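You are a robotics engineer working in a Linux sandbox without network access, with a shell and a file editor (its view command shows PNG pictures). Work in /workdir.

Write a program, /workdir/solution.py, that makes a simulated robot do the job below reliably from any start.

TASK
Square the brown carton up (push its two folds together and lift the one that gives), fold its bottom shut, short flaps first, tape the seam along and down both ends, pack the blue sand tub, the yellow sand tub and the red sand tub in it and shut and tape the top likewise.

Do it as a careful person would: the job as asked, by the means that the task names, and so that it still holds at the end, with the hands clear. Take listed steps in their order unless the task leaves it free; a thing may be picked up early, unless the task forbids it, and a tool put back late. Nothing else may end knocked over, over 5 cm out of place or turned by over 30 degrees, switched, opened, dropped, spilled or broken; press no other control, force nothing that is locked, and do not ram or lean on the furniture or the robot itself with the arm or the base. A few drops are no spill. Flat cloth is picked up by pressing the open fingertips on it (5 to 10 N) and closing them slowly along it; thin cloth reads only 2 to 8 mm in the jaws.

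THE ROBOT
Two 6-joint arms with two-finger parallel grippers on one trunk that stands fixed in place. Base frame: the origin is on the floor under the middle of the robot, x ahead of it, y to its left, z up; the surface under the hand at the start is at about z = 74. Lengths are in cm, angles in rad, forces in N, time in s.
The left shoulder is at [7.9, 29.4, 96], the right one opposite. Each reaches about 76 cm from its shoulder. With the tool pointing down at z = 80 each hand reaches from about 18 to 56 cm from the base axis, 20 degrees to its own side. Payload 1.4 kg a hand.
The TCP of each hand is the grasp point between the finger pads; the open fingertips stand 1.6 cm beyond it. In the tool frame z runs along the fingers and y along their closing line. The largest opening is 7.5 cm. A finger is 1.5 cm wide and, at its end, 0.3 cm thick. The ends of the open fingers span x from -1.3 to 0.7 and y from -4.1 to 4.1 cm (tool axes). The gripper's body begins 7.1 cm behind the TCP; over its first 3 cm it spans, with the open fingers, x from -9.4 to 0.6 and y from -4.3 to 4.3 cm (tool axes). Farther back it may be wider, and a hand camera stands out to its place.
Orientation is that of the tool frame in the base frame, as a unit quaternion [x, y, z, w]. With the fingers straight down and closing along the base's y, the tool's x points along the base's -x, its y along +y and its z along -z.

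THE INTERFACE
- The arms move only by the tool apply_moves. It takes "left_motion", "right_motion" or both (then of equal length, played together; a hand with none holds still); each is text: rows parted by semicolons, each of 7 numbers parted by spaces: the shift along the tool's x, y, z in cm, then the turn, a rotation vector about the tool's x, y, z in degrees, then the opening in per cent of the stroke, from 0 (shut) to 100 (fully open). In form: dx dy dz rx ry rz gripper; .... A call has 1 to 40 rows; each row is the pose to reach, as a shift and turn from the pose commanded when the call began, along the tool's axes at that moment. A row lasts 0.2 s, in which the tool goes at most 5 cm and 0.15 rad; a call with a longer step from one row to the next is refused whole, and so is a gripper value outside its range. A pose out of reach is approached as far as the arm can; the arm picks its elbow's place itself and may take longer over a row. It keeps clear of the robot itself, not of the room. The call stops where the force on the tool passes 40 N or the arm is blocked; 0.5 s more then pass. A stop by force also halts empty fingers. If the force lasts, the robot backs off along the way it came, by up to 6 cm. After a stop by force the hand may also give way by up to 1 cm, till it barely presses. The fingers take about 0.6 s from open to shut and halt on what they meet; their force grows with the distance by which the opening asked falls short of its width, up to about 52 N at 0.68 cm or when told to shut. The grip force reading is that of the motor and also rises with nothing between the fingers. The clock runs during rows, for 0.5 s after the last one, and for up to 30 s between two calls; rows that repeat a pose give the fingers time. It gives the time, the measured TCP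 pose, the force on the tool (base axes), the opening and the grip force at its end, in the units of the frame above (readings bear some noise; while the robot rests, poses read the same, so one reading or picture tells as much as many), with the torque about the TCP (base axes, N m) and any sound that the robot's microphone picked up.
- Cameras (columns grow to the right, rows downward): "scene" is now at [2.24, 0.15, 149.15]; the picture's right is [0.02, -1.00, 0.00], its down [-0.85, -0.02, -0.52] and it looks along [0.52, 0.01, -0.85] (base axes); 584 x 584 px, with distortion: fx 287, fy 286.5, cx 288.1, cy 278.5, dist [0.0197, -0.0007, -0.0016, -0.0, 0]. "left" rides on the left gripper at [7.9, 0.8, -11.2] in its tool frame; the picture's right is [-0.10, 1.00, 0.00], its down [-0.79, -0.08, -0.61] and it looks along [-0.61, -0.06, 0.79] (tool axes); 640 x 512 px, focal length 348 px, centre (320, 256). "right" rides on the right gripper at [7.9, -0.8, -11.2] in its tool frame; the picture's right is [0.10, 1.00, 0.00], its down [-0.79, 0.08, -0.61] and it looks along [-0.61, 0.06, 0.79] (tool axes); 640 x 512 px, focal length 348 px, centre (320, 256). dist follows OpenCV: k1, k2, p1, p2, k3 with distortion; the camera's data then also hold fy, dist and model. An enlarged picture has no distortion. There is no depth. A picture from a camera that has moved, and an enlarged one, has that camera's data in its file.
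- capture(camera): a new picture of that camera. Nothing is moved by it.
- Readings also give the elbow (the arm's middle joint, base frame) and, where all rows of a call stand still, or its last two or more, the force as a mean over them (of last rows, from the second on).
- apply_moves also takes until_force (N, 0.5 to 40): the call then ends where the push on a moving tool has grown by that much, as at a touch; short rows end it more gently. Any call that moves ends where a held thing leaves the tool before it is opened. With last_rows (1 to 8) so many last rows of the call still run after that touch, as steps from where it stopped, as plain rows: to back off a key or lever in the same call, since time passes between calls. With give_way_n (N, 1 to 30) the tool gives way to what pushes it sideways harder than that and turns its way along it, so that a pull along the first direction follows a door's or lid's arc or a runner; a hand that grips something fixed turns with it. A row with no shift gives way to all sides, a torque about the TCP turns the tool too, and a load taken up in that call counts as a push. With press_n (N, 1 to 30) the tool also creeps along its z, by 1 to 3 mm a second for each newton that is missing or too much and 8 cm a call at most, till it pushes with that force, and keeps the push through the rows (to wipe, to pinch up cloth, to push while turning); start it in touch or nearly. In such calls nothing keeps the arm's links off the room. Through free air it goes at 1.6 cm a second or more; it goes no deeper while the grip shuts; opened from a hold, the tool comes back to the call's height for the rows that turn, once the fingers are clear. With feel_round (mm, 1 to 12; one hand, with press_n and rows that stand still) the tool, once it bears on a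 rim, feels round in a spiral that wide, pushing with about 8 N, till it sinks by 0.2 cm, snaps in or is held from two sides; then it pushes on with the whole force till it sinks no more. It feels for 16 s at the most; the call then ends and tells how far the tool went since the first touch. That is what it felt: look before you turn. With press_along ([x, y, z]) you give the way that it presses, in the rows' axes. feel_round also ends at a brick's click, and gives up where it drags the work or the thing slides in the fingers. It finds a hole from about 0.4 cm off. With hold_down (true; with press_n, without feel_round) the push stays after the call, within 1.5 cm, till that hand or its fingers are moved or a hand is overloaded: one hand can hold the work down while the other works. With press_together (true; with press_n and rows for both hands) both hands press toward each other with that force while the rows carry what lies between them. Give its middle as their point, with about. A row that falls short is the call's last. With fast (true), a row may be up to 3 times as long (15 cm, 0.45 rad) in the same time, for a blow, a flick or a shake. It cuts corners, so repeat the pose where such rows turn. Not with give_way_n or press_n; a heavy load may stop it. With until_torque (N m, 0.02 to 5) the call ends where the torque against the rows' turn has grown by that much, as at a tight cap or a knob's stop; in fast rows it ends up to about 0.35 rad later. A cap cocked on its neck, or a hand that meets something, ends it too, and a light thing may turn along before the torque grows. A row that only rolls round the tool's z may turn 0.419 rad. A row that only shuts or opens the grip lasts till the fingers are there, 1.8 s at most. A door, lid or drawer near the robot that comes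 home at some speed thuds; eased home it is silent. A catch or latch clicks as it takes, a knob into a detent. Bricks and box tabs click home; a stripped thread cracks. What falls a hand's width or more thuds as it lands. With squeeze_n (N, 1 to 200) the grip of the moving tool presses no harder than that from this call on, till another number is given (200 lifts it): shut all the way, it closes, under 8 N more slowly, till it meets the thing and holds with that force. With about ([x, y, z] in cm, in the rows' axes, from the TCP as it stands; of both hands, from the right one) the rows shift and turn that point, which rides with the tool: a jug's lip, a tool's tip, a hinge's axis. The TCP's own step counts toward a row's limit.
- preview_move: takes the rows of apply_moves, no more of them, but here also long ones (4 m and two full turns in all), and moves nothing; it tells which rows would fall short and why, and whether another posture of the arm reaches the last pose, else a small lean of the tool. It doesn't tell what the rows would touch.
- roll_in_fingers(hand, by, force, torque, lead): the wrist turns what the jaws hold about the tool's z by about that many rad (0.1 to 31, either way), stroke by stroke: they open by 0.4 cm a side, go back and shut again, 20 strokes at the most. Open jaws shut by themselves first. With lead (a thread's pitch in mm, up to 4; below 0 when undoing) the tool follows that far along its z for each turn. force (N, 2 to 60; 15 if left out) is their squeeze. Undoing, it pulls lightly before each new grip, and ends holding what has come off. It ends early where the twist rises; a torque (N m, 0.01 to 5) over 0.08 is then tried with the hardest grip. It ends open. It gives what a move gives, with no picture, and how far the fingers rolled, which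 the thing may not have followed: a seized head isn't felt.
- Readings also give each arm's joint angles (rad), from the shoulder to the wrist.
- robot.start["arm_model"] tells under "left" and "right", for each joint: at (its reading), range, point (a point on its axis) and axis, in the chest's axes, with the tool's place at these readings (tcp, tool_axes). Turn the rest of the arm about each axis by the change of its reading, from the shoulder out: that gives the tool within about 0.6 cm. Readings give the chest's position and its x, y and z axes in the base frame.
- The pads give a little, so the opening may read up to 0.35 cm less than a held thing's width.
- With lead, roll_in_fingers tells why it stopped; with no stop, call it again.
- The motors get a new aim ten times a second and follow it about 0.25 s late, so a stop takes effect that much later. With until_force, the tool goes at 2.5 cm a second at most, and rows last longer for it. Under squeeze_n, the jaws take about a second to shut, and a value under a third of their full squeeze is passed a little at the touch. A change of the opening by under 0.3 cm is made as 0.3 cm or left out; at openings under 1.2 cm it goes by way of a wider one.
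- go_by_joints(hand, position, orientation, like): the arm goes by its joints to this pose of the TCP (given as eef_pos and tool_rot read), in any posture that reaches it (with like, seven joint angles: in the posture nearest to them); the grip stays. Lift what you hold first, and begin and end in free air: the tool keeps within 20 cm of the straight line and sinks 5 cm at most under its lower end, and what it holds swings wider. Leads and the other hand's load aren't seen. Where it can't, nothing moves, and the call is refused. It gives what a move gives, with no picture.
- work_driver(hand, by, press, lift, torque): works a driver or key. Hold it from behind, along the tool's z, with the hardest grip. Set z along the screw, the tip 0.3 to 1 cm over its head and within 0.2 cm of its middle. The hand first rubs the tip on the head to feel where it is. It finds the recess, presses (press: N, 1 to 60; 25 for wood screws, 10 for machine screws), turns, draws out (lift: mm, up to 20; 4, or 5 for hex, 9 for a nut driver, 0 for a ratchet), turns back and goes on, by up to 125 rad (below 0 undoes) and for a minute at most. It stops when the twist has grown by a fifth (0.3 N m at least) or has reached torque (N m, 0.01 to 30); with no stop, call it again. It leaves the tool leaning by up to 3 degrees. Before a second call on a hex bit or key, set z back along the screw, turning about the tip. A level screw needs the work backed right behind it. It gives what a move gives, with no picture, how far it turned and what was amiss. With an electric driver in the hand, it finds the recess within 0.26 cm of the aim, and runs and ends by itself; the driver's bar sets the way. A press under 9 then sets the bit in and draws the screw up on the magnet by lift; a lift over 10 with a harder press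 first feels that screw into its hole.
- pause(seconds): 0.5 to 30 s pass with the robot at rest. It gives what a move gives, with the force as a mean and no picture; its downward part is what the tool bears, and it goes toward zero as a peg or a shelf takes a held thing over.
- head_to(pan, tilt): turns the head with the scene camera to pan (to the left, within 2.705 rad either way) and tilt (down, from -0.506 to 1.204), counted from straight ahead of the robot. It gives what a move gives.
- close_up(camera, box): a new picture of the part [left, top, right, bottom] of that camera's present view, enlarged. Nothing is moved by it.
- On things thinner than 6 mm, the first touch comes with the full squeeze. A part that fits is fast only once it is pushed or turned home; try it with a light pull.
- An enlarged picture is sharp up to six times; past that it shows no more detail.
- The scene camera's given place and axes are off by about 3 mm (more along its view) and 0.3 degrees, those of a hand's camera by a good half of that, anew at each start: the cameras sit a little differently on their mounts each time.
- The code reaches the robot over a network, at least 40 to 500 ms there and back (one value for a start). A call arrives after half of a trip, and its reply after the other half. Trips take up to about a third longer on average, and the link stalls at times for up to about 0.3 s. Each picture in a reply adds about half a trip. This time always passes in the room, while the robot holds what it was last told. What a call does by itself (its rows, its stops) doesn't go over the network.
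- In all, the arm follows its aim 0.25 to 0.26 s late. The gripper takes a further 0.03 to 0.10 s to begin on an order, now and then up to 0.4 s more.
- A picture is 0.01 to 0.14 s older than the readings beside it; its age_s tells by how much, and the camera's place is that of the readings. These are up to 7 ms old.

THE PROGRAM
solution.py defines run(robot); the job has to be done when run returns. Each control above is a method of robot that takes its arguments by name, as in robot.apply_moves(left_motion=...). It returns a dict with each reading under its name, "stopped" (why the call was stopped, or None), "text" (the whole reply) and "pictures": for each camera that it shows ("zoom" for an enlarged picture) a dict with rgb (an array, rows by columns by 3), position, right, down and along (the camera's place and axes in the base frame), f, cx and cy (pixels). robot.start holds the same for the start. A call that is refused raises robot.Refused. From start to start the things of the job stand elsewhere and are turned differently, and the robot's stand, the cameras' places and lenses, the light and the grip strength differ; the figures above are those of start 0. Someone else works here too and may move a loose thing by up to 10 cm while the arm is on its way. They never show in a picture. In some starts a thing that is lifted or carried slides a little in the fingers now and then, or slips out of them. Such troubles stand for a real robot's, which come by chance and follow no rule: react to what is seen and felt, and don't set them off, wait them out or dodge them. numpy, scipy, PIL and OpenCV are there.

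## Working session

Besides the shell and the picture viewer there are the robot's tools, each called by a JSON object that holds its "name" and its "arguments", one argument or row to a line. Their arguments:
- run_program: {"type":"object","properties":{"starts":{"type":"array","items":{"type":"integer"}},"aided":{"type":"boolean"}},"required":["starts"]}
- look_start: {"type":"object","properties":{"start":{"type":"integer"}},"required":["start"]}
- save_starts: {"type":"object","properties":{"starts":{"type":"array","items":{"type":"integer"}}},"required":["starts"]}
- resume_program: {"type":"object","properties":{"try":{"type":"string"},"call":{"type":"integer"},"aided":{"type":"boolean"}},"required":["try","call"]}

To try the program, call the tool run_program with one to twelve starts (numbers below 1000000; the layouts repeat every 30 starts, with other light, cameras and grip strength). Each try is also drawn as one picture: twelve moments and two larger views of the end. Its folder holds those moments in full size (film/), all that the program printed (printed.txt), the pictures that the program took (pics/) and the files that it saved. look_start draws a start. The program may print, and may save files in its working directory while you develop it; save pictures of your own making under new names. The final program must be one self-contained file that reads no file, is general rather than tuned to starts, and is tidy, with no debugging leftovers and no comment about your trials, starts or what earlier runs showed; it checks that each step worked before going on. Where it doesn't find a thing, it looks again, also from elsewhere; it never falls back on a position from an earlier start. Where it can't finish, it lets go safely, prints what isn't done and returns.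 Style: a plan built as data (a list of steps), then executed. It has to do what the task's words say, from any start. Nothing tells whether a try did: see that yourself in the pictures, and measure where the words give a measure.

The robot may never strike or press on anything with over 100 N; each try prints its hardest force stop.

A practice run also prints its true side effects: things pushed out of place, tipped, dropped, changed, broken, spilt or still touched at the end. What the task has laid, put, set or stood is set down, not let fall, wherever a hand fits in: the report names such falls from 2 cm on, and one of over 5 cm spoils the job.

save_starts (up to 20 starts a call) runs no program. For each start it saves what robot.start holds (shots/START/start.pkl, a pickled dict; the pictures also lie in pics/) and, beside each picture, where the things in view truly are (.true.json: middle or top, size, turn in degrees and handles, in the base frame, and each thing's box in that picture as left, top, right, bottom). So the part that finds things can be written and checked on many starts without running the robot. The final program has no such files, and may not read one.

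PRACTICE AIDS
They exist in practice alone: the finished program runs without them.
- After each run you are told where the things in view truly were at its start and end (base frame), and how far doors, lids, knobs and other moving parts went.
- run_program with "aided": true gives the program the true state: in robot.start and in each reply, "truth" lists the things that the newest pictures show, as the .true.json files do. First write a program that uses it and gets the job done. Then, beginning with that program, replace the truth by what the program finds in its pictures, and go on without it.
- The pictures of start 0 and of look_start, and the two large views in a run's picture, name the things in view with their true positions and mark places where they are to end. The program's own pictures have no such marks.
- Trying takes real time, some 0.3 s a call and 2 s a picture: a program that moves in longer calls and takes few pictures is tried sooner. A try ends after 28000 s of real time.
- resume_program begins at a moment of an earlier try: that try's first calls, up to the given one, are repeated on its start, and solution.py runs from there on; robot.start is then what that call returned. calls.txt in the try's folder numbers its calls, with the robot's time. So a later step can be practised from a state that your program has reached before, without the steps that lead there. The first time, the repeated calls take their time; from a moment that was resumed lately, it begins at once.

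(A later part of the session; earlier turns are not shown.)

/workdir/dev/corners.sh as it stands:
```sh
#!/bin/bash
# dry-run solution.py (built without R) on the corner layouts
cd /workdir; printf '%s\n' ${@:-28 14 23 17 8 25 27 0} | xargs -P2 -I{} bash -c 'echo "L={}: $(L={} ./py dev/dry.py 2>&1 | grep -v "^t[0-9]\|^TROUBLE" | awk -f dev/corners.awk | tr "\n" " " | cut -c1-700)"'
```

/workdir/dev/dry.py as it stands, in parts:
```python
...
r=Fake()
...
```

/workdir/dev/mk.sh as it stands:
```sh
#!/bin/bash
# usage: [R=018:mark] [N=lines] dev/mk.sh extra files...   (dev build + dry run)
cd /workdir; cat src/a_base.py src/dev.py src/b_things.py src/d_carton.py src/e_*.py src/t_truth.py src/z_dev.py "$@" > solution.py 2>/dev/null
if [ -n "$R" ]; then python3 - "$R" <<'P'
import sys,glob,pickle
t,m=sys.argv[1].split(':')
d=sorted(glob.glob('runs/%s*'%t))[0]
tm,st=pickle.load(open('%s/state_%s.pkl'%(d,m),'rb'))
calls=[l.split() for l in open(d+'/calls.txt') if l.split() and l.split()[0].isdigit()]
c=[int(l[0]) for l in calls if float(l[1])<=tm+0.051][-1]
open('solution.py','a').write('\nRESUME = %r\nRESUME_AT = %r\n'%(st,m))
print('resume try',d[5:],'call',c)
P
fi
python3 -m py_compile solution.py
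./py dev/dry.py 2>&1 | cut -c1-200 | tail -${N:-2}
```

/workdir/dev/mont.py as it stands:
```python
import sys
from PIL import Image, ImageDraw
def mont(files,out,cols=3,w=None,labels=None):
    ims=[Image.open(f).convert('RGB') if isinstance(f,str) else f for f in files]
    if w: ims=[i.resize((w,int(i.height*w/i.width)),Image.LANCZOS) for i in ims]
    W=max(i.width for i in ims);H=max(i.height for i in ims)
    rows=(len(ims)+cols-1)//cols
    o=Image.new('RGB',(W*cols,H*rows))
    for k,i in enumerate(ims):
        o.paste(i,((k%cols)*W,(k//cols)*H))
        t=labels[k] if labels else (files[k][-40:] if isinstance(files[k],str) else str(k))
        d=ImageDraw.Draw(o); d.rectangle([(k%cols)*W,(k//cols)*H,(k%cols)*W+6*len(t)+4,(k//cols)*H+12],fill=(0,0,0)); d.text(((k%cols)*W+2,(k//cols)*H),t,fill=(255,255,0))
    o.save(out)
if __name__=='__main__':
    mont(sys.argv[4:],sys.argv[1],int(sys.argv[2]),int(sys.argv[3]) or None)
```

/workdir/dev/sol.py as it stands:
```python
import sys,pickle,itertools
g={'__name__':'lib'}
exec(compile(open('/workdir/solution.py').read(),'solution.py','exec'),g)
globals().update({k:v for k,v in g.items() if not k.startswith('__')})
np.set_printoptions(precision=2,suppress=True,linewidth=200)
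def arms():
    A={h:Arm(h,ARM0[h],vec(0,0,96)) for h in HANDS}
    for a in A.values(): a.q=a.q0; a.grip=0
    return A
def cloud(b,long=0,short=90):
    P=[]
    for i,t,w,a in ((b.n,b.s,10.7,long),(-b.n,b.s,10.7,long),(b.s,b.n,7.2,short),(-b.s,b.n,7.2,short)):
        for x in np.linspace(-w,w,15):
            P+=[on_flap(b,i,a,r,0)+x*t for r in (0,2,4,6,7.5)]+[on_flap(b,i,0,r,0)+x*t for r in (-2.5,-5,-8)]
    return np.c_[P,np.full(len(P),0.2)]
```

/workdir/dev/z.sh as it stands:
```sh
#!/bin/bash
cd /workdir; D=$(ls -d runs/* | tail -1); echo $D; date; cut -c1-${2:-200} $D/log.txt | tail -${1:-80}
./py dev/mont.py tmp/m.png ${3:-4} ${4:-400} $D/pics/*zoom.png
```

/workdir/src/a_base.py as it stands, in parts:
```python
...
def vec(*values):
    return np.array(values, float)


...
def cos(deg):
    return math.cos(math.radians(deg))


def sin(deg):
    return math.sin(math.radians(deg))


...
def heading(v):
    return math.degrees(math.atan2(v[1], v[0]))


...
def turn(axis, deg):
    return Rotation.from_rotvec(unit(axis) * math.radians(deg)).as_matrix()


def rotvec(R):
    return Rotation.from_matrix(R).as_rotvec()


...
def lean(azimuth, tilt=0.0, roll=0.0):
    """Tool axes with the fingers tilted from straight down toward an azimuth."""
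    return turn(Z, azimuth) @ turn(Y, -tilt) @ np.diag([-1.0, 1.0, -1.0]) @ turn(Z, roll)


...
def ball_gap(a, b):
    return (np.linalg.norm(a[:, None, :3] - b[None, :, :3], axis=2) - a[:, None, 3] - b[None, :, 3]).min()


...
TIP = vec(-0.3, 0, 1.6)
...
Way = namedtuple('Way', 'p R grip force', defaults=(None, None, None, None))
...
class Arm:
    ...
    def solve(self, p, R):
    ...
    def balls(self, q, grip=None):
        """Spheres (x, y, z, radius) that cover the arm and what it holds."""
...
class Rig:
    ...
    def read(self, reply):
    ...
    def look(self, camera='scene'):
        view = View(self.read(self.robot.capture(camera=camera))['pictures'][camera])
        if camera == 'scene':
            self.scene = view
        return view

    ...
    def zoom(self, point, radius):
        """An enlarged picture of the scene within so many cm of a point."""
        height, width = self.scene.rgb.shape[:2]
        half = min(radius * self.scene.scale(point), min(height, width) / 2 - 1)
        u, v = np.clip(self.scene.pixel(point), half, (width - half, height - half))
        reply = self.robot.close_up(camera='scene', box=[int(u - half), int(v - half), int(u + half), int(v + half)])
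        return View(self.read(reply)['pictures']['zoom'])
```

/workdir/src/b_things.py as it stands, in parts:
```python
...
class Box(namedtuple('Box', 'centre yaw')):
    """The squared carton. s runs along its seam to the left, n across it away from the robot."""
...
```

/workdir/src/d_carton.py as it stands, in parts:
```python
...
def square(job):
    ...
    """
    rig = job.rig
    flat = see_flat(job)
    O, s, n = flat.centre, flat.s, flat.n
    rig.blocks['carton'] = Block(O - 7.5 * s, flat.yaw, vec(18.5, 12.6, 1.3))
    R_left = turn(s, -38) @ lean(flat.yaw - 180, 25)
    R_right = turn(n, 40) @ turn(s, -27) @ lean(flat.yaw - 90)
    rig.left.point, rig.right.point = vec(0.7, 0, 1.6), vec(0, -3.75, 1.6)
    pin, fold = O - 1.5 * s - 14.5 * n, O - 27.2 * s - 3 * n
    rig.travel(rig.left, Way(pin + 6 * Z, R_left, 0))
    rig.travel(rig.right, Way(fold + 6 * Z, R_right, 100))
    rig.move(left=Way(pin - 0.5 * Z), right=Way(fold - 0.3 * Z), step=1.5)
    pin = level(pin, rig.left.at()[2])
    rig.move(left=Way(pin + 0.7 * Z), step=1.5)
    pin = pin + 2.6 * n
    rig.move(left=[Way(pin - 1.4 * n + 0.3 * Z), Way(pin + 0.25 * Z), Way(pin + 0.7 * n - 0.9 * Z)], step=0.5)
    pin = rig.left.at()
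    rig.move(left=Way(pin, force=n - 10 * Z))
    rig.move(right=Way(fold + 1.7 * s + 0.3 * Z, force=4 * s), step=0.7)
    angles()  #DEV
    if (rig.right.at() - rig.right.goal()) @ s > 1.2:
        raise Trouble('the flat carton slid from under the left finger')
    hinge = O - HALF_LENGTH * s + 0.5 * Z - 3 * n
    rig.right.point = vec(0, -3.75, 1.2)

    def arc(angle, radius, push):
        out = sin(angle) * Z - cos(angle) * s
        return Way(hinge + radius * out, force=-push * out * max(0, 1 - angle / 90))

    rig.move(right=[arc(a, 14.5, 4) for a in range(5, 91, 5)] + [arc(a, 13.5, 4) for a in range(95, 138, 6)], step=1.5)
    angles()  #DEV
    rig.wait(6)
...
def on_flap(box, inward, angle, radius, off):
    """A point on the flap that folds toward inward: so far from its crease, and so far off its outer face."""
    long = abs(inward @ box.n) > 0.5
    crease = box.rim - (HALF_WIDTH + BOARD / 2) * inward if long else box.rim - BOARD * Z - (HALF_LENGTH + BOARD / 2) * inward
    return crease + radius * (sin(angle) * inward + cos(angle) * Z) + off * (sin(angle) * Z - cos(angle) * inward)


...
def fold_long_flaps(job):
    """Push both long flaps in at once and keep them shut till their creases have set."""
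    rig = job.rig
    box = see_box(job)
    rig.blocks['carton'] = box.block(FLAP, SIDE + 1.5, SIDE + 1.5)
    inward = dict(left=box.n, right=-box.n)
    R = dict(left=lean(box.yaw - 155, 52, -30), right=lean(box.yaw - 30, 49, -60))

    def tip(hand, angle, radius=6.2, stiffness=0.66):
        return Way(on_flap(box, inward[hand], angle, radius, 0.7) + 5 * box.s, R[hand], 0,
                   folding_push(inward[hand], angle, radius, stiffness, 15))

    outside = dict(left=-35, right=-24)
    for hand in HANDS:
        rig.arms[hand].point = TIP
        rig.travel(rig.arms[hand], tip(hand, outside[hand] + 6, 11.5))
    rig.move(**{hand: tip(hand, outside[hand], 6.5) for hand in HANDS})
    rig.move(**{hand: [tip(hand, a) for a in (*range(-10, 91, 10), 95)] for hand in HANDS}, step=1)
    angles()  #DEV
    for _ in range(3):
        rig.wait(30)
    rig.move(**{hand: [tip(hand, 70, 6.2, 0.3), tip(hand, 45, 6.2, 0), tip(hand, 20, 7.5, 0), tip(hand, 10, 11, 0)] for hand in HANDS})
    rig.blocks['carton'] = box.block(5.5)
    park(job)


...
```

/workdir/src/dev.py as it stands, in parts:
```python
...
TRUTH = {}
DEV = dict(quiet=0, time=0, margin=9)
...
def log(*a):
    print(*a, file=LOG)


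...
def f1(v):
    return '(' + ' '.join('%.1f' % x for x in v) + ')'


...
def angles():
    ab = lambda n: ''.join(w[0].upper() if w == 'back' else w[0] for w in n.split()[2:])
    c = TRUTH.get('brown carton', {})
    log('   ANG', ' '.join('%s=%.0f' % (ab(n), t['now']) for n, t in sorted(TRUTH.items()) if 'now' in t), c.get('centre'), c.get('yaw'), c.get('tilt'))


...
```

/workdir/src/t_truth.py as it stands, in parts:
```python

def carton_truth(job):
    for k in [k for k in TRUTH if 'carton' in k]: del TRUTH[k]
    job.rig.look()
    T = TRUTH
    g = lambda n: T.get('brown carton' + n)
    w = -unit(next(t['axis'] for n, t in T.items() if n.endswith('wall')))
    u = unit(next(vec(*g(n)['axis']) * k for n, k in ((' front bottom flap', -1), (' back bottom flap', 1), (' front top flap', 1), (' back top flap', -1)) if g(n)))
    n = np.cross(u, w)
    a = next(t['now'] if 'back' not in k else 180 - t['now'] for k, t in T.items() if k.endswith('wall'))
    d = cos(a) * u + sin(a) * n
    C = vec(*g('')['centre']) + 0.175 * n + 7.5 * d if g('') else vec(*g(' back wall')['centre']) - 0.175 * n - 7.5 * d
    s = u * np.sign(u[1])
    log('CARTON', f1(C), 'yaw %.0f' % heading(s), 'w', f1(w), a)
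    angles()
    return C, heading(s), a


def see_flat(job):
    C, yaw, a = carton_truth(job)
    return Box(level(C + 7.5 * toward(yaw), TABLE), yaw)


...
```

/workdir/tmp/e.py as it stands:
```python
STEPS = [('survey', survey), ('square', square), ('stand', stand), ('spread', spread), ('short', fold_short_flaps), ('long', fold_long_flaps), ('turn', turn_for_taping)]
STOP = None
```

```bash
cd /workdir && python3 - <<'P'
p='src/t_truth.py'; s=open(p).read()
a=s.index("def carton_truth"); b=s.index("def see_flat")
s=s[:a]+'''def carton_parts(x, now):
    R = Rotation.from_rotvec(x[3:6]).as_matrix(); u, w, m = R[:, 0], R[:, 1], R[:, 2]
    d, e = cos(x[6]) * u + sin(x[6]) * m, -sin(x[6]) * u + cos(x[6]) * m
    out = {}
    for name, c, inward, h, ax in (('front', -7.5 * d, m, 5.05, u), ('back', 7.5 * d, -m, 5.05, u), ('left', -11 * u, -e, 4.7, d), ('right', 11 * u, e, 4.7, d)):
        c = x[:3] + c - 0.175 * inward
        out['brown carton' + ('' if name == 'front' else ' %s wall' % name)] = (c, None if name == 'front' else w)
        for end, k in (('top', 1), ('bottom', -1)):
            n = 'brown carton %s %s flap' % (name, end); f = now.get(n, 0)
            out[n] = (c + k * (h + 3.75 * cos(f)) * w + 3.75 * sin(f) * inward, ax)
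    return out


def carton_truth(job):
    for k in [k for k in TRUTH if 'carton' in k]: del TRUTH[k]
    job.rig.look()
    view = job.rig.zoom(job.rig.blocks['carton'].centre if 'carton' in job.rig.blocks else vec(50, -22, 74), 24)
    T = {k: t for k, t in TRUTH.items() if 'carton' in k and 'centre' in t}
    now = {k: t['now'] for k, t in T.items() if 'now' in t}
    def res(x):
        P = carton_parts(x, now); r = [0.003 * (x[6] - 90)]
        for k, t in T.items():
            r += list(P[k][0] - t['centre'])
            if 'axis' in t: r += list(10 * np.cross(P[k][1], t['axis']))
            if k.endswith('wall'): r.append(0.3 * (x[6] - (180 - t['now'] if 'back' in k else t['now'])))
        return r
    c0 = np.mean([t['centre'] for t in T.values()], 0)
    fit = min((least_squares(res, np.r_[c0, rotvec(turn(Z, yaw) @ turn(X, p)), 60]) for p in (0, -90, 180, 90) for yaw in (-90,)), key=lambda f: f.cost)
    x = fit.x; R = Rotation.from_rotvec(x[3:6]).as_matrix()
    s = R[:, 0] * np.sign(R[1, 0])
    log('CARTON', f1(x[:3]), 'yaw %.0f' % heading(s), 'w', f1(R[:, 1]), 'a %.0f' % x[6], 'cost %.2f' % fit.cost, len(T))
    angles()
    DEV['n'] = DEV.get('n', 0) + 1
    pickle.dump((view.__dict__, x, now, {h: a.balls(a.q) for h, a in job.rig.arms.items()}), open('box_%04d.pkl' % DEV['time'], 'wb'))
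    return x[:3], heading(s), x[6]


'''+s[b:]
open(p,'w').write(s)
p='src/d_carton.py'; s=open(p).read()
s=s.replace("O - 27.2 * s - 3 * n","O - 27.2 * s - 1.5 * n").replace("0.5 * Z - 3 * n\n","0.5 * Z - 1.5 * n\n")
s=s.replace("return Way(hinge + radius * out, force=-push * out * max(0, 1 - angle / 90))","R = R_right @ turn(Y, 15 * min(1, angle / 90))\n        return Way(hinge + radius * out, R, force=-push * out * max(0, 1 - angle / 90))")
open(p,'w').write(s)
P
./py - <<'P'
import sys; sys.path.insert(0,'dev')
from sol import *
s,n=Y,X
print(turn(n,40)@turn(s,-27)@lean(0)@turn(Y,15)-turn(n,40)@turn(s,-12)@lean(0))
P
R=039:survey dev/mk.sh tmp/e.py; dev/mk.sh tmp/e.py; dev/corners.sh 17 14
```

```text
[[ 0.  0.  0.]
 [ 0.  0. -0.]
 [-0.  0.  0.]]
resume try 039_start28 call 4
   margin 0.38
DRY OK arms gap -0.0 time 302 cpu 2.6
   margin 0.38
DRY OK arms gap -0.0 time 311 cpu 2.7
L=17: SPOTS (56.0 -21.0 74.0) (50.0 -21.0 74.0) (51.0 -23.2 74.0) survey 0.26, UNREACHABLE right [ 54.5 -40.   90.5] [-0.39  1.2   0.25  1.54  0.81 -0.22] -0.179 DRY FAIL Trouble('the right hand cannot reach its place') [('run', 854), ('square', 578), ('move', 294), ('commands', 310)] 
L=14: SPOTS (52.0 -23.2 74.0) (46.0 -23.2 74.0) (48.0 -25.5 74.0) survey 0.26, square 0.03, stand 0.10, spread 0.38/1.2, short 0.21/1.7, long 0.29/0.0, turn 0.17, DRY OK arms gap -0.0 time 315 cpu 2.6 
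```

```bash
cd /workdir && sed -i 's/turn(Y, 15 \* min(1, angle \/ 90))/turn(Y, 15 * np.clip((angle - 70) \/ 50, 0, 1))/' src/d_carton.py && dev/mk.sh tmp/e.py; dev/corners.sh 17 14; R=039:survey dev/mk.sh tmp/e.py
```

```text
   margin 0.38
DRY OK arms gap -0.0 time 310 cpu 2.8
L=17: SPOTS (56.0 -21.0 74.0) (50.0 -21.0 74.0) (51.0 -23.2 74.0) survey 0.26, square 0.38, stand 0.21, spread 0.38/1.2, short 0.24/1.7, long 0.34/0.0, turn 0.26, DRY OK arms gap -0.0 time 313 cpu 2.5 
L=14: SPOTS (52.0 -23.2 74.0) (46.0 -23.2 74.0) (48.0 -25.5 74.0) survey 0.26, square 0.38, stand 0.10, spread 0.38/1.2, short 0.21/1.7, long 0.29/0.0, turn 0.17, DRY OK arms gap -0.0 time 314 cpu 2.6 
resume try 039_start28 call 4
   margin 0.38
DRY OK arms gap -0.0 time 301 cpu 2.6
```

{"name": "resume_program", "arguments": {
  "try": "039_start28",
  "call": 4,
  "aided": true
}}

```text
start 28: the program ran to its end; ended at 201 s after 56 calls; force stops 0; side effects: sand carton front bottom is still touched; sand carton back bottom is still touched; picture: runs/040_start28/film.png
truly, at the start (base frame, cm): brown carton middle [51.5, -16.0, 74.2], turned -90.0 degrees; blue sand tub middle [49.5, 13.7, 76.5], turned -109.0 degrees; brown carton inside top [47.0, -16.0, 81.8], turned -90.0 degrees; yellow sand tub middle [52.3, 4.3, 76.5], turned -71.0 degrees; red sand tub middle [58.5, 12.0, 76.5], turned -102.0 degrees; brown carton left bottom flap middle [43.0, -12.5, 74.8], turned to 0.0 degrees (shut 90.0, open 0.0); brown carton front bottom flap middle [42.6, -16.0, 74.2], turned to 0.0 degrees (shut 90.0, open 0.0); brown carton back bottom flap middle [42.6, -31.0, 75.1], turned to 0.0 degrees (shut 90.0, open 0.0); brown carton left wall middle [51.5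, -12.5, 74.8], turned to 2.0 degrees (shut 90.0, open 0.0); brown carton back wall middle [51.5, -31.0, 75.1], turned to 178.0 degrees (shut 90.0, open 0.0); brown carton left top flap middle [60.0, -12.5, 74.8], turned to 0.0 degrees (shut 90.0, open 0.0); brown carton front top flap middle [60.4, -16.0, 74.2], turned to 0.0 degrees (shut 90.0, open 0.0); folded yellow t-shirt middle [51.8, 35.8, 77.1], turned -89.0 degrees; folded yellow t-shirt middle [52.9, 35.1, 75.0], turned -91.0 degrees; brown carton back top flap middle [60.4, -31.0, 75.1], turned to 0.0 degrees (shut 90.0, open 0.0); order tray middle [53.5, 9.0, 74.6], turned -90.0 degrees
truly, at the end (base frame, cm): brown carton middle [37.9, -19.8, 86.6], turned -97.0 degrees; blue sand tub middle [49.5, 13.7, 76.5], turned -109.0 degrees; yellow sand tub middle [52.3, 4.3, 76.5], turned -71.0 degrees; red sand tub middle [58.5, 12.0, 76.5], turned -102.0 degrees; brown carton back bottom flap middle [50.4, -21.3, 94.3], turned to 48.1 degrees (shut 90.0, open 0.0); brown carton front bottom flap middle [39.7, -20.0, 95.1], turned to 27.2 degrees (shut 90.0, open 0.0); brown carton left bottom flap middle [46.4, -13.4, 91.5], turned to 86.8 degrees (shut 90.0, open 0.0); brown carton back wall middle [53.2, -21.6, 86.6], turned to 90.1 degrees (shut 90.0, open 0.0); brown carton right bottom flap middle [44.7, -28.0, 91.3], turned to 91.0 degrees (shut 90.0, open 0.0); brown carton left wall middle [46.9, -9.6, 86.6], turned to 89.9 degrees (shut 90.0, open 0.0); brown carton right wall middle [44.3, -31.8, 86.6], turned to 89.9 degrees (shut 90.0, open 0.0); brown carton front top flap middle [38.0, -19.8, 77.8], turned to 0.6 degrees (shut 90.0, open 0.0); brown carton left top flap middle [46.9,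 -9.6, 78.2], turned to -0.0 degrees (shut 90.0, open 0.0); brown carton right top flap middle [44.3, -31.8, 78.2], turned to -0.0 degrees (shut 90.0, open 0.0); order tray middle [53.5, 9.0, 74.6], turned -90.0 degrees; green fabric paint middle [78.0, -37.0, 77.9], turned -90.0 degrees
truly, parts that move: brown carton left bottom flap turns from 90 (shut) to 0 (open) degrees: 0 at the start, 0 to 141.1 on the way, 86.8 at the end; brown carton front bottom flap turns from 90 (shut) to 0 (open) degrees: 0 at the start, -35.1 to 27.2 on the way, 27.2 at the end; brown carton back bottom flap turns from 90 (shut) to 0 (open) degrees: 0 at the start, -16.7 to 48.1 on the way, 48.1 at the end; brown carton left wall turns from 90 (shut) to 0 (open) degrees: 2 at the start, 2 to 135 on the way, 89.9 at the end; brown carton back wall turns from 90 (shut) to 0 (open) degrees: 178 at the start, 45 to 178 on the way, 90.1 at the end; brown carton left top flap turns from 90 (shut) to 0 (open) degrees: 0 at the start, 0 to 0 on the way, -0 at the end; brown carton front top flap turns from 90 (shut) to 0 (open) degrees: 0 at the start, -0.9 to 4.5 on the way, 0.6 at the end; brown carton back top flap turns from 90 (shut) to 0 (open) degrees: 0 at the start, 0 to 3.7 on the way, 0.6 at the end
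```

```bash
cd /workdir && dev/z.sh 100
```

```text
runs/040_start28
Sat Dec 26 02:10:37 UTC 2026
== square
CARTON (51.5 -23.5 74.7) yaw 90 w (1.0 -0.0 -0.0) a 2 cost 0.04 3
   ANG Bbf=0 Bw=178 [51.5, -16.0, 74.2] -90.0 0
t20 l (37.0 -17.5 80.0) e(0.1 -0.1 -0.2) w0.0 
t25 r (49.9 -43.2 80.0) e(0.1 -0.2 -0.0) w7.5 
t27 l (37.0 -17.5 73.5) e(0.1 -0.4 1.0) w0.0 r (49.9 -43.2 73.7) e(0.2 -0.3 0.8) w7.5 
t28 l (37.0 -17.5 75.2) e(-0.1 0.0 -0.4) w0.0 
t31 l (40.3 -17.5 73.6) e(0.1 -0.6 1.2) w0.0 
t33 l (40.4 -18.1 74.8) e(-0.4 -0.1 -0.4) F(1.0 -0.0 -10.0) w0.0 
t34 r (49.9 -41.5 74.3) e(0.3 -0.1 0.3) F(0.0 4.0 0.0) w7.5 
   ANG Bbf=0 Btf=0 Bw=175 fbf=-0 ftf=0 lbf=0 ltf=0 lw=5 [52.8, -16.3, 74.2] -90.0 0
t42 r (50.0 -17.1 83.7) e(0.3 -1.1 0.8) w7.5 
   ANG Bbf=0 Btf=0 Bw=45 fbf=-0 ftf=0 lbf=0 ltf=0 lw=135 [52.8, -16.1, 74.2] -89.0 0
t51 r (50.0 -31.6 87.2) e(-0.1 0.1 -0.2) w7.5 
t54 l (35.4 -18.1 80.8) e(0.1 -0.1 -0.2) w0.0 r (50.0 -35.6 91.2) e(0.0 0.1 0.2) w7.5 
t63 l (29.0 39.9 103.1) e(0.2 -0.0 0.2) w0.0 
t66 l (22.0 42.0 97.0) e(0.1 0.1 0.3) w0.0 
t69 r (20.0 -50.0 97.0) e(0.1 -0.0 -0.0) w7.5 
MARK square 68.7
== stand
CARTON (52.8 -16.0 81.9) yaw 91 w (1.0 0.0 0.0) a 91 cost 0.00 4
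   ANG Bbf=0 rbf=-0 rw=90 [52.8, -16.1, 74.2] -89.0 0
t76 r (36.8 -21.2 92.5) e(0.0 -0.1 0.2) w7.5 
t78 r (43.0 -21.1 92.3) e(0.0 0.0 -0.2) w7.5 
t80 r (43.0 -21.1 92.3) e(1.0 0.1 1.8) w0.3 
t82 r (36.8 -25.0 105.6) e(-0.1 -0.1 -0.4) w0.2 
t86 r (51.3 -25.0 96.7) e(-0.4 0.2 0.7) w0.2 
t88 r (51.3 -25.0 96.7) e(0.1 0.1 0.2) w4.5 
t89 r (48.8 -25.0 102.2) e(0.2 -0.0 -0.2) w4.5 
t94 r (20.0 -50.0 97.0) e(0.2 -0.2 -0.1) w4.5 
MARK stand 93.9
== spread
CARTON (44.7 -19.8 86.7) yaw 89 w (0.0 0.0 -1.0) a 91 cost 0.01 7
   ANG Bbf=8 fbf=-0 ftf=1 rbf=-0 rtf=-0 rw=91 [37.0, -19.8, 86.6] -91.0 90
t102 l (35.0 -13.2 103.5) e(0.1 0.3 -0.0) w3.8 
t105 l (37.1 -13.2 97.7) e(0.1 0.0 0.2) w0.2 
t111 r (47.8 -14.8 101.7) e(-0.0 -0.2 0.4) w0.0 
t112 r (49.1 -14.9 97.3) e(-0.3 0.1 0.5) w0.0 
t116 l (33.7 -13.2 96.6) e(0.9 0.1 0.4) w0.2 r (55.4 -14.9 97.0) e(-1.5 0.5 0.3) w0.0 
t119 l (36.3 -13.2 97.6) e(0.4 -0.0 0.3) w0.2 r (48.3 -14.8 101.4) e(0.1 0.0 -0.4) w0.0 
t121 l (35.2 -13.2 102.5) e(0.2 -0.0 -0.4) w3.8 
t128 l (22.0 42.0 97.0) e(-0.1 0.0 0.1) w3.8 
t134 r (20.0 -50.0 97.0) e(0.1 0.0 0.1) w0.0 
MARK spread 133.9
== short
CARTON (45.0 -20.3 86.7) yaw 89 w (0.0 0.0 -1.0) a 87 cost 0.02 7
   ANG Bbf=-2 fbf=-11 ftf=-0 rbf=-0 rtf=-0 rw=86 [37.4, -19.8, 86.6] -91.0 90
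t141 l (45.2 -5.6 101.8) e(0.2 0.2 -0.2) w0.0 
t147 r (44.9 -35.1 101.8) e(0.0 -0.1 -0.0) w0.0 
t148 l (45.2 -6.2 97.3) e(0.3 0.2 -0.1) w0.0 r (44.9 -34.5 97.3) e(0.0 -0.1 -0.1) w0.0 
t155 l (45.1 -13.9 87.3) e(-0.5 0.2 0.1) F(0.0 4.4 -3.9) w0.0 r (45.0 -26.8 87.3) e(-0.6 -1.4 -0.6) F(-0.0 -4.4 -3.9) w0.0 
   ANG Bbf=-2 Btf=1 Bw=92 fbf=-12 ftf=0 lbf=141 ltf=-0 lw=88 rbf=151 rtf=-0 rw=88 [37.5, -19.8, 86.6] -91.0 90
t167 l (45.1 -10.1 101.4) e(0.0 -0.2 -0.6) w0.0 r (44.9 -30.6 101.4) e(-0.3 -0.0 -0.0) w0.0 
t173 l (22.0 42.0 97.0) e(0.1 0.1 -0.0) w0.0 
t177 r (20.0 -50.0 97.0) e(0.3 -0.3 -0.2) w0.0 
MARK short 177.1
== long
CARTON (44.9 -19.9 86.6) yaw 88 w (0.0 0.0 -1.0) a 88 cost 0.02 7
   ANG Bbf=-2 fbf=-12 ftf=0 rbf=91 rtf=-0 rw=87 [37.2, -19.4, 86.6] -91.0 90
t186 l (31.2 -14.6 101.4) e(0.4 0.1 0.1) w0.0 
t191 r (56.9 -15.3 102.4) e(-0.3 -0.4 0.3) w0.0 
t192 l (33.0 -14.6 96.6) e(0.1 -0.0 0.4) w0.0 r (56.0 -15.2 97.3) e(0.1 -0.4 0.3) w0.0 
t200 l (43.6 -14.9 91.8) e(-4.0 -0.8 2.9) F(1.7 -0.0 -9.5) w0.0 r (46.5 -15.0 91.8) e(4.9 -2.1 3.8) F(-1.7 0.0 -9.5) w0.0 stopped in row 29 (right hand): the arm was blocked (hand on the other arm); t
TROUBLE a move was stopped: stopped in row 29 (right hand): the arm was blocked (hand on the other arm); the commanded pose is now the measured one [('fold_long_flaps', 696), ('move', 294), ('play', 3
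   ANG Bbf=48 Btf=1 Bw=90 fbf=27 ftf=1 lbf=87 ltf=-0 lw=90 rbf=91 rtf=-0 rw=90 [37.9, -19.8, 86.6] -97.0 90
```

```bash
cd /workdir && grep -n "def long" -A22 tmp/c.py; ./py dev/mont.py tmp/m.png 2 700 $(ls runs/040_start28/pics/*zoom.png | tail -1) $(ls runs/040_start28/film/*.png | tail -1)
```

```text
151:def long_flaps(b):
152-    T, u, n = upright_truth(b)
153-    yaw = heading(n)
154-    R = dict(left=lean(yaw - 55, 47), right=lean(yaw + 60, 45))
155-    def tip(h, a, r=6.2, k=0.66):
156-        i = n if h == 'left' else -n
157-        return at(flap(T, i, 7.68, a, r, 0.7) - 5 * u, R[h], TIP), R[h], 0, push(i, a, r, k, 15)
158-    b.move(**{h: [tip(h, 5, 11.5, 0), tip(h, -18 if h == 'right' else -28, 11.5), tip(h, -22 if h == 'right' else -35, 6.5)] for h in HANDS}); b.angles()
159-    for A in ((-10, 0, 10, 20, 30), (40, 50, 60), (70, 80), (90, 95)):
160-        b.move(**{h: [tip(h, a) for a in A] for h in HANDS}, step=1); b.angles()
161-    b.look(); b.mark('held')
162-    for _ in range(3):
163-        b.take(b.r.pause(seconds=30)); b.angles()
164-    b.move(**{h: [tip(h, 70, k=0.3), tip(h, 45, k=0), tip(h, 20, 7.5, 0), tip(h, 10, 11, 0)] for h in HANDS}); b.angles()
165-    b.take(b.r.pause(seconds=20)); b.look(); b.angles()
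```

View /workdir/tmp/m.png

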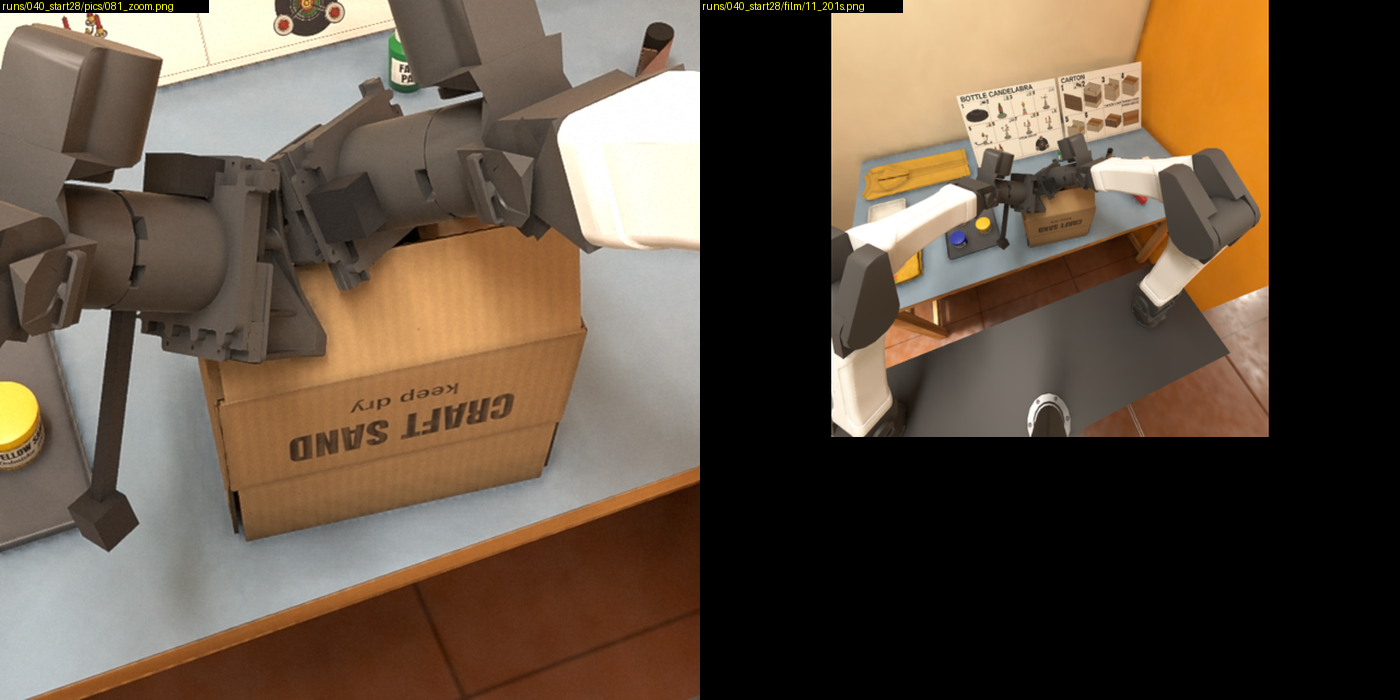

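```bash
cd /workdir && cat > tmp/s.py <<'P'
from sol import *
A=arms()
CASES=[Box(vec(45,-20,86.65),90),Box(vec(50,-21,86.65),90),Box(vec(46,-23.3,86.65),90),Box(vec(46,-20,79.4),90),Box(vec(50,-21,79.4),90)]
ANG=(-30,0,30,60,95)
def hand(h,az,tilt,roll,du,cases=CASES):
    a=A[h]; out=[];m=9;gc=9
    for b in cases:
        i=b.n if h=='left' else -b.n; R=lean(az,tilt,roll); bs=[]
        a.q=a.q0
        for ang,r in [(-25,11.5)]+[(x,6.2) for x in ANG]:
            q,mm=a.solve(on_flap(b,i,ang,r,.7)+du*b.s-R@TIP,R); m=min(m,mm); a.q=q
            if mm<0.1: return None
            bl=a.balls(q,0); bs.append(bl)
            if r<7: gc=min(gc,ball_gap(bl[[2,5,*range(6,len(bl))]],CL[(tuple(b.centre),ang)]))
        out.append(bs[1:])
    return m,gc,out
CL={(tuple(b.centre),ang):cloud(b,ang) for b in CASES for ang in ANG}
def gaps(l,r): return np.array([min(ball_gap(x[k],y[k]) for x,y in zip(l[2],r[2])) for k in range(len(ANG))])
for pl,pr in (((-55,47,0),(60,45,0)),((-65,52,-30),(60,49,-60))):
    l,r=hand('left',*pl,5,CASES[:1]),hand('right',*pr,5,CASES[:1]); print(pl,pr,l[:2],r[:2],gaps(l,r))
for du in (5,):
    Ls={p:x for p in itertools.product((-45,-55,-65,-75),(50,58,65),(-90,-60,-30,0,30,60,90)) if (x:=hand('left',*p,du)) and x[1]>0.3}
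    Rs={p:x for p in itertools.product((40,55,70,85),(42,50,58,65),(-90,-60,-30,0,30,60,90)) if (x:=hand('right',*p,du)) and x[1]>0.3}
    res=sorted(((gaps(l,r).min(),pl,pr,l[:2],r[:2]) for pl,l in Ls.items() for pr,r in Rs.items()),reverse=True)
    print(du,len(Ls),len(Rs))
    for x in res[:12]: print(round(x[0],1),x[1],x[2],np.array(x[3]),np.array(x[4]))
P
time ./py tmp/s.py
```

```text
(-55, 47, 0) (60, 45, 0) (np.float64(0.9649107179216674), np.float64(2.5592365278811164)) (np.float64(0.402760676753791), np.float64(1.0751518487050216)) [ 9.24  8.37  2.75 -0.3  -1.58]
(-65, 52, -30) (60, 49, -60) (np.float64(1.1460781175403594), np.float64(1.720175261629019)) (np.float64(0.3136930613092752), np.float64(2.203472800290053)) [8.94 5.06 1.83 0.   0.67]
5 72 19
1.2 (-45, 65, -60) (55, 58, 30) [0.88 0.76] [0.71 0.86]
1.2 (-45, 65, -30) (55, 58, 30) [0.94 1.63] [0.71 0.86]
1.2 (-45, 65, -60) (55, 58, 60) [0.88 0.76] [0.67 0.68]
1.2 (-45, 65, 0) (55, 58, 30) [0.98 2.41] [0.71 0.86]
1.2 (-45, 65, -30) (55, 58, 60) [0.94 1.63] [0.67 0.68]
1.2 (-45, 65, 30) (55, 58, 30) [0.99 2.3 ] [0.71 0.86]
1.2 (-45, 65, 0) (55, 58, 60) [0.98 2.41] [0.67 0.68]
1.2 (-45, 65, 60) (55, 58, 30) [0.94 1.27] [0.71 0.86]
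1.2 (-45, 65, 90) (55, 58, 30) [0.55 0.36] [0.71 0.86]
1.2 (-45, 65, 30) (55, 58, 60) [0.99 2.3 ] [0.67 0.68]
1.2 (-45, 65, 60) (55, 58, 60) [0.94 1.27] [0.67 0.68]
1.2 (-45, 65, 90) (55, 58, 60) [0.55 0.36] [0.67 0.68]
real	0m9.916s
user	0m9.423s
sys	0m0.590s
```

```bash
cd /workdir && sed -i 's/ball_gap(x\[k\],y\[k\])/ball_gap(x[k][KEEP],y[k][KEEP])/; s/^ANG=/KEEP=[2,5,*range(6,34)]\nANG=/; s/for x in res\[:12\]/for x in res[:6]+[x for x in res if x[1][1]<=58 and x[2][1]<=58][:8]+[x for x in res if x[1][1]<=58 and x[2][1]<=50][:4]/; s/x\[1\]>0.3/x[1]>0.6/g' tmp/s.py && ./py tmp/s.py
```

```text
(-55, 47, 0) (60, 45, 0) (np.float64(0.9649107179216674), np.float64(2.5592365278811164)) (np.float64(0.402760676753791), np.float64(1.0751518487050216)) [ 9.24  8.37  2.75 -0.3  -1.58]
(-65, 52, -30) (60, 49, -60) (np.float64(1.1460781175403594), np.float64(1.720175261629019)) (np.float64(0.3136930613092752), np.float64(2.203472800290053)) [8.94 5.06 1.83 0.   0.67]
5 65 14
6.8 (-75, 58, 90) (55, 58, 60) [0.17 1.29] [0.67 0.68]
6.7 (-45, 65, -60) (55, 58, 60) [0.88 0.76] [0.67 0.68]
6.5 (-75, 65, 60) (55, 58, 60) [0.75 1.67] [0.67 0.68]
6.3 (-65, 58, 90) (55, 58, 60) [0.31 1.25] [0.67 0.68]
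6.3 (-45, 50, -90) (55, 58, 60) [0.31 0.7 ] [0.67 0.68]
6.2 (-45, 58, -60) (55, 58, 60) [0.85 1.09] [0.67 0.68]
6.8 (-75, 58, 90) (55, 58, 60) [0.17 1.29] [0.67 0.68]
6.3 (-65, 58, 90) (55, 58, 60) [0.31 1.25] [0.67 0.68]
6.3 (-45, 50, -90) (55, 58, 60) [0.31 0.7 ] [0.67 0.68]
6.2 (-45, 58, -60) (55, 58, 60) [0.85 1.09] [0.67 0.68]
6.2 (-55, 58, -60) (55, 58, 60) [0.98 0.67] [0.67 0.68]
6.0 (-75, 50, 90) (55, 58, 60) [0.12 2.  ] [0.67 0.68]
5.9 (-75, 58, 90) (55, 58, 30) [0.17 1.29] [0.71 0.86]
5.9 (-75, 58, -60) (55, 58, 60) [0.98 0.62] [0.67 0.68]
4.4 (-55, 58, -60) (40, 50, 60) [0.98 0.67] [0.76 1.52]
4.0 (-75, 58, -60) (40, 50, 60) [0.98 0.62] [0.76 1.52]
3.8 (-45, 58, -60) (40, 50, 60) [0.85 1.09] [0.76 1.52]
3.7 (-55, 50, -60) (40, 50, 60) [0.98 1.21] [0.76 1.52]
```

```bash
cd /workdir && sed -i 's/R = dict(left=lean(box.yaw - 155, 52, -30), right=lean(box.yaw - 30, 49, -60))/R = dict(left=lean(box.yaw - 140, 56, -55), right=lean(box.yaw - 37, 56, 55))/' src/d_carton.py; dev/mk.sh tmp/e.py; dev/corners.sh 17 14; R=040:short dev/mk.sh tmp/e.py
```

```text
   margin 0.38
DRY OK arms gap 1.0 time 308 cpu 2.8
L=17: SPOTS (56.0 -21.0 74.0) (50.0 -21.0 74.0) (51.0 -23.2 74.0) survey 0.26, square 0.38, stand 0.21, spread 0.38/1.2, short 0.24/1.7, long 0.38/1.0, turn 0.26, DRY OK arms gap 1.0 time 307 cpu 2.6 
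L=14: SPOTS (52.0 -23.2 74.0) (46.0 -23.2 74.0) (48.0 -25.5 74.0) survey 0.26, square 0.38, stand 0.10, spread 0.38/1.2, short 0.21/1.7, long 0.38/1.0, turn 0.17, DRY OK arms gap 1.0 time 310 cpu 2.7 
resume try 040_start28 call 52
   margin 0.38
DRY OK arms gap 1.0 time 153 cpu 0.8
```

{"name": "resume_program", "arguments": {
  "try": "040_start28",
  "call": 52,
  "aided": true
}}

```text
start 28: the program ran to its end; ended at 343 s after 28 calls; force stops 0; side effects: none; picture: runs/041_start28/film.png
truly, at the start (base frame, cm): brown carton middle [51.5, -16.0, 74.2], turned -90.0 degrees; blue sand tub middle [49.5, 13.7, 76.5], turned -109.0 degrees; brown carton inside top [47.0, -16.0, 81.8], turned -90.0 degrees; yellow sand tub middle [52.3, 4.3, 76.5], turned -71.0 degrees; red sand tub middle [58.5, 12.0, 76.5], turned -102.0 degrees; brown carton left bottom flap middle [43.0, -12.5, 74.8], turned to 0.0 degrees (shut 90.0, open 0.0); brown carton front bottom flap middle [42.6, -16.0, 74.2], turned to 0.0 degrees (shut 90.0, open 0.0); brown carton back bottom flap middle [42.6, -31.0, 75.1], turned to 0.0 degrees (shut 90.0, open 0.0); brown carton left wall middle [51.5, -12.5, 74.8], turned to 2.0 degrees (shut 90.0, open 0.0); brown carton back wall middle [51.5, -31.0, 75.1], turned to 178.0 degrees (shut 90.0, open 0.0); brown carton left top flap middle [60.0, -12.5, 74.8], turned to 0.0 degrees (shut 90.0, open 0.0); brown carton front top flap middle [60.4, -16.0, 74.2], turned to 0.0 degrees (shut 90.0, open 0.0); folded yellow t-shirt middle [51.8, 35.8, 77.1], turned -89.0 degrees; folded yellow t-shirt middle [52.9, 35.1, 75.0], turned -91.0 degrees; brown carton back top flap middle [60.4, -31.0, 75.1], turned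 to 0.0 degrees (shut 90.0, open 0.0); order tray middle [53.5, 9.0, 74.6], turned -90.0 degrees
truly, at the end (base frame, cm): brown carton middle [42.5, -25.2, 86.6], turned -51.0 degrees; blue sand tub middle [49.5, 13.7, 76.5], turned -109.0 degrees; yellow sand tub middle [52.3, 4.3, 76.5], turned -71.0 degrees; red sand tub middle [58.5, 12.0, 76.5], turned -102.0 degrees; brown carton front bottom flap middle [44.9, -23.3, 94.0], turned to 53.0 degrees (shut 90.0, open 0.0); folded yellow t-shirt middle [51.8, 35.8, 77.1], turned -89.0 degrees; brown carton front top flap middle [42.6, -25.1, 77.8], turned to 1.0 degrees (shut 90.0, open 0.0); folded yellow t-shirt middle [52.9, 35.1, 75.0], turned -91.0 degrees; brown carton right bottom flap middle [53.3, -26.2, 91.3], turned to 90.9 degrees (shut 90.0, open 0.0); brown carton left bottom flap middle [44.0, -14.8, 91.5], turned to 88.0 degrees (shut 90.0, open 0.0); red tape gun middle [56.0, -54.0, 76.9], turned 5.0 degrees
truly, parts that move: brown carton left bottom flap turns from 90 (shut) to 0 (open) degrees: 0 at the start, 0 to 141.1 on the way, 88 at the end; brown carton front bottom flap turns from 90 (shut) to 0 (open) degrees: 0 at the start, -35.1 to 90.4 on the way, 53 at the end; brown carton back bottom flap turns from 90 (shut) to 0 (open) degrees: 0 at the start, -16.7 to 90.4 on the way, 53.2 at the end; brown carton left wall turns from 90 (shut) to 0 (open) degrees: 2 at the start, 2 to 135 on the way, 88.8 at the end; brown carton back wall turns from 90 (shut) to 0 (open) degrees: 178 at the start, 45 to 178 on the way, 91.2 at the end; brown carton left top flap turns from 90 (shut) to 0 (open) degrees: 0 at the start, 0 to 0 on the way, -0 at the end; brown carton front top flap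 turns from 90 (shut) to 0 (open) degrees: 0 at the start, -3.3 to 4.5 on the way, 1 at the end; brown carton back top flap turns from 90 (shut) to 0 (open) degrees: 0 at the start, 0 to 6.4 on the way, 1.3 at the end
```

```bash
cd /workdir && dev/z.sh 100
```

```text
runs/041_start28
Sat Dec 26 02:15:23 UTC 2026
== long
CARTON (44.9 -19.9 86.6) yaw 88 w (0.0 0.0 -1.0) a 88 cost 0.02 7
   ANG Bbf=-2 fbf=-12 ftf=0 rbf=91 rtf=-0 rw=87 [37.2, -19.4, 86.6] -91.0 90
t186 l (31.2 -14.6 101.4) e(0.3 0.1 0.1) w0.0 
t192 r (56.9 -15.3 102.4) e(-0.1 -0.4 0.2) w0.0 
t193 l (33.0 -14.6 96.6) e(0.2 -0.0 0.3) w0.0 r (56.0 -15.2 97.3) e(0.3 -0.3 0.6) w0.0 
t199 l (43.6 -14.9 91.8) e(0.8 0.9 0.3) F(1.7 -0.0 -9.5) w0.0 r (46.5 -15.0 91.8) e(-0.5 -0.1 0.2) F(-1.7 0.0 -9.5) w0.0 
   ANG Bbf=90 Btf=6 Bw=93 fbf=90 ftf=-3 lbf=90 ltf=-0 lw=87 rbf=91 rtf=-0 rw=87 [36.9, -17.9, 86.6] -99.0 90
t295 l (38.6 -14.8 102.6) e(0.2 0.1 -0.5) w0.0 r (51.5 -15.1 102.6) e(-0.1 0.2 0.1) w0.0 
t302 l (22.0 42.0 97.0) e(-0.0 0.0 0.1) w0.0 
t307 r (20.0 -50.0 97.0) e(-0.0 -0.0 -0.0) w0.0 
MARK long 307.4
== turn
CARTON (43.8 -19.4 86.6) yaw 81 w (0.0 0.0 -1.0) a 89 cost 0.02 8
   ANG Bbf=53 Bw=91 fbf=53 ftf=1 rbf=91 rtf=-0 rw=89 [36.3, -18.0, 86.6] -99.0 90
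t314 l (46.1 0.3 92.3) e(0.1 0.2 0.0) w0.0 
t317 r (34.7 -34.4 90.4) e(0.2 0.0 0.0) w4.9 
t321 l (45.8 -7.8 86.6) e(-0.3 -0.4 0.3) F(-0.7 -4.4 0.0) w0.0 r (42.0 -30.6 86.6) e(-0.1 0.3 0.1) F(0.7 4.4 0.0) w4.9 
   ANG Bbf=53 Btf=2 Bw=91 fbf=53 ftf=1 lbf=88 ltf=-0 lw=89 rbf=91 rtf=-0 rw=89 [36.4, -17.7, 86.6] -99.0 90
t322 l (45.8 -7.8 87.6) e(-0.4 -0.4 -0.3) F(-0.7 -4.4 0.0) w0.0 r (42.0 -30.6 87.6) e(-0.3 0.5 -0.1) F(0.7 4.4 0.0) w4.9 
   ANG Bbf=53 Btf=2 Bw=91 fbf=53 ftf=1 lbf=88 ltf=-0 lw=89 rbf=91 rtf=-0 rw=89 [36.6, -17.8, 86.8] -98.0 90
t326 l (40.8 -11.8 87.6) e(0.3 -0.1 -0.2) F(2.8 -3.5 0.0) w0.0 r (55.0 -29.9 87.6) e(-0.4 0.2 -0.0) F(-2.8 3.5 0.0) w4.9 
   ANG Bbf=53 Btf=1 Bw=91 fbf=53 ftf=1 lbf=88 ltf=-0 lw=89 rbf=91 rtf=-0 rw=89 [42.2, -25.0, 86.7] -52.0 90
t327 l (40.8 -11.8 86.4) e(0.4 -0.3 0.9) F(2.8 -3.5 0.0) w0.0 r (55.0 -29.9 86.4) e(-0.2 0.1 0.2) F(-2.8 3.5 0.0) w4.9 
   ANG Bbf=53 Btf=1 Bw=91 fbf=53 ftf=1 lbf=88 ltf=-0 lw=89 rbf=91 rtf=-0 rw=89 [42.5, -25.2, 86.6] -51.0 90
t330 l (35.1 -6.0 92.1) e(0.1 -0.1 -0.0) w0.0 r (52.9 -37.9 90.2) e(0.0 -0.1 0.0) w4.9 
t337 l (22.0 42.0 97.0) e(0.1 -0.0 0.0) w0.0 
t342 r (20.0 -50.0 97.0) e(0.2 -0.1 0.0) w4.9 
MARK turn 342.1
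   ANG Bbf=53 Btf=1 Bw=91 fbf=53 ftf=1 lbf=88 ltf=-0 lw=89 rbf=91 rtf=-0 rw=89 [42.5, -25.2, 86.6] -51.0 90
```

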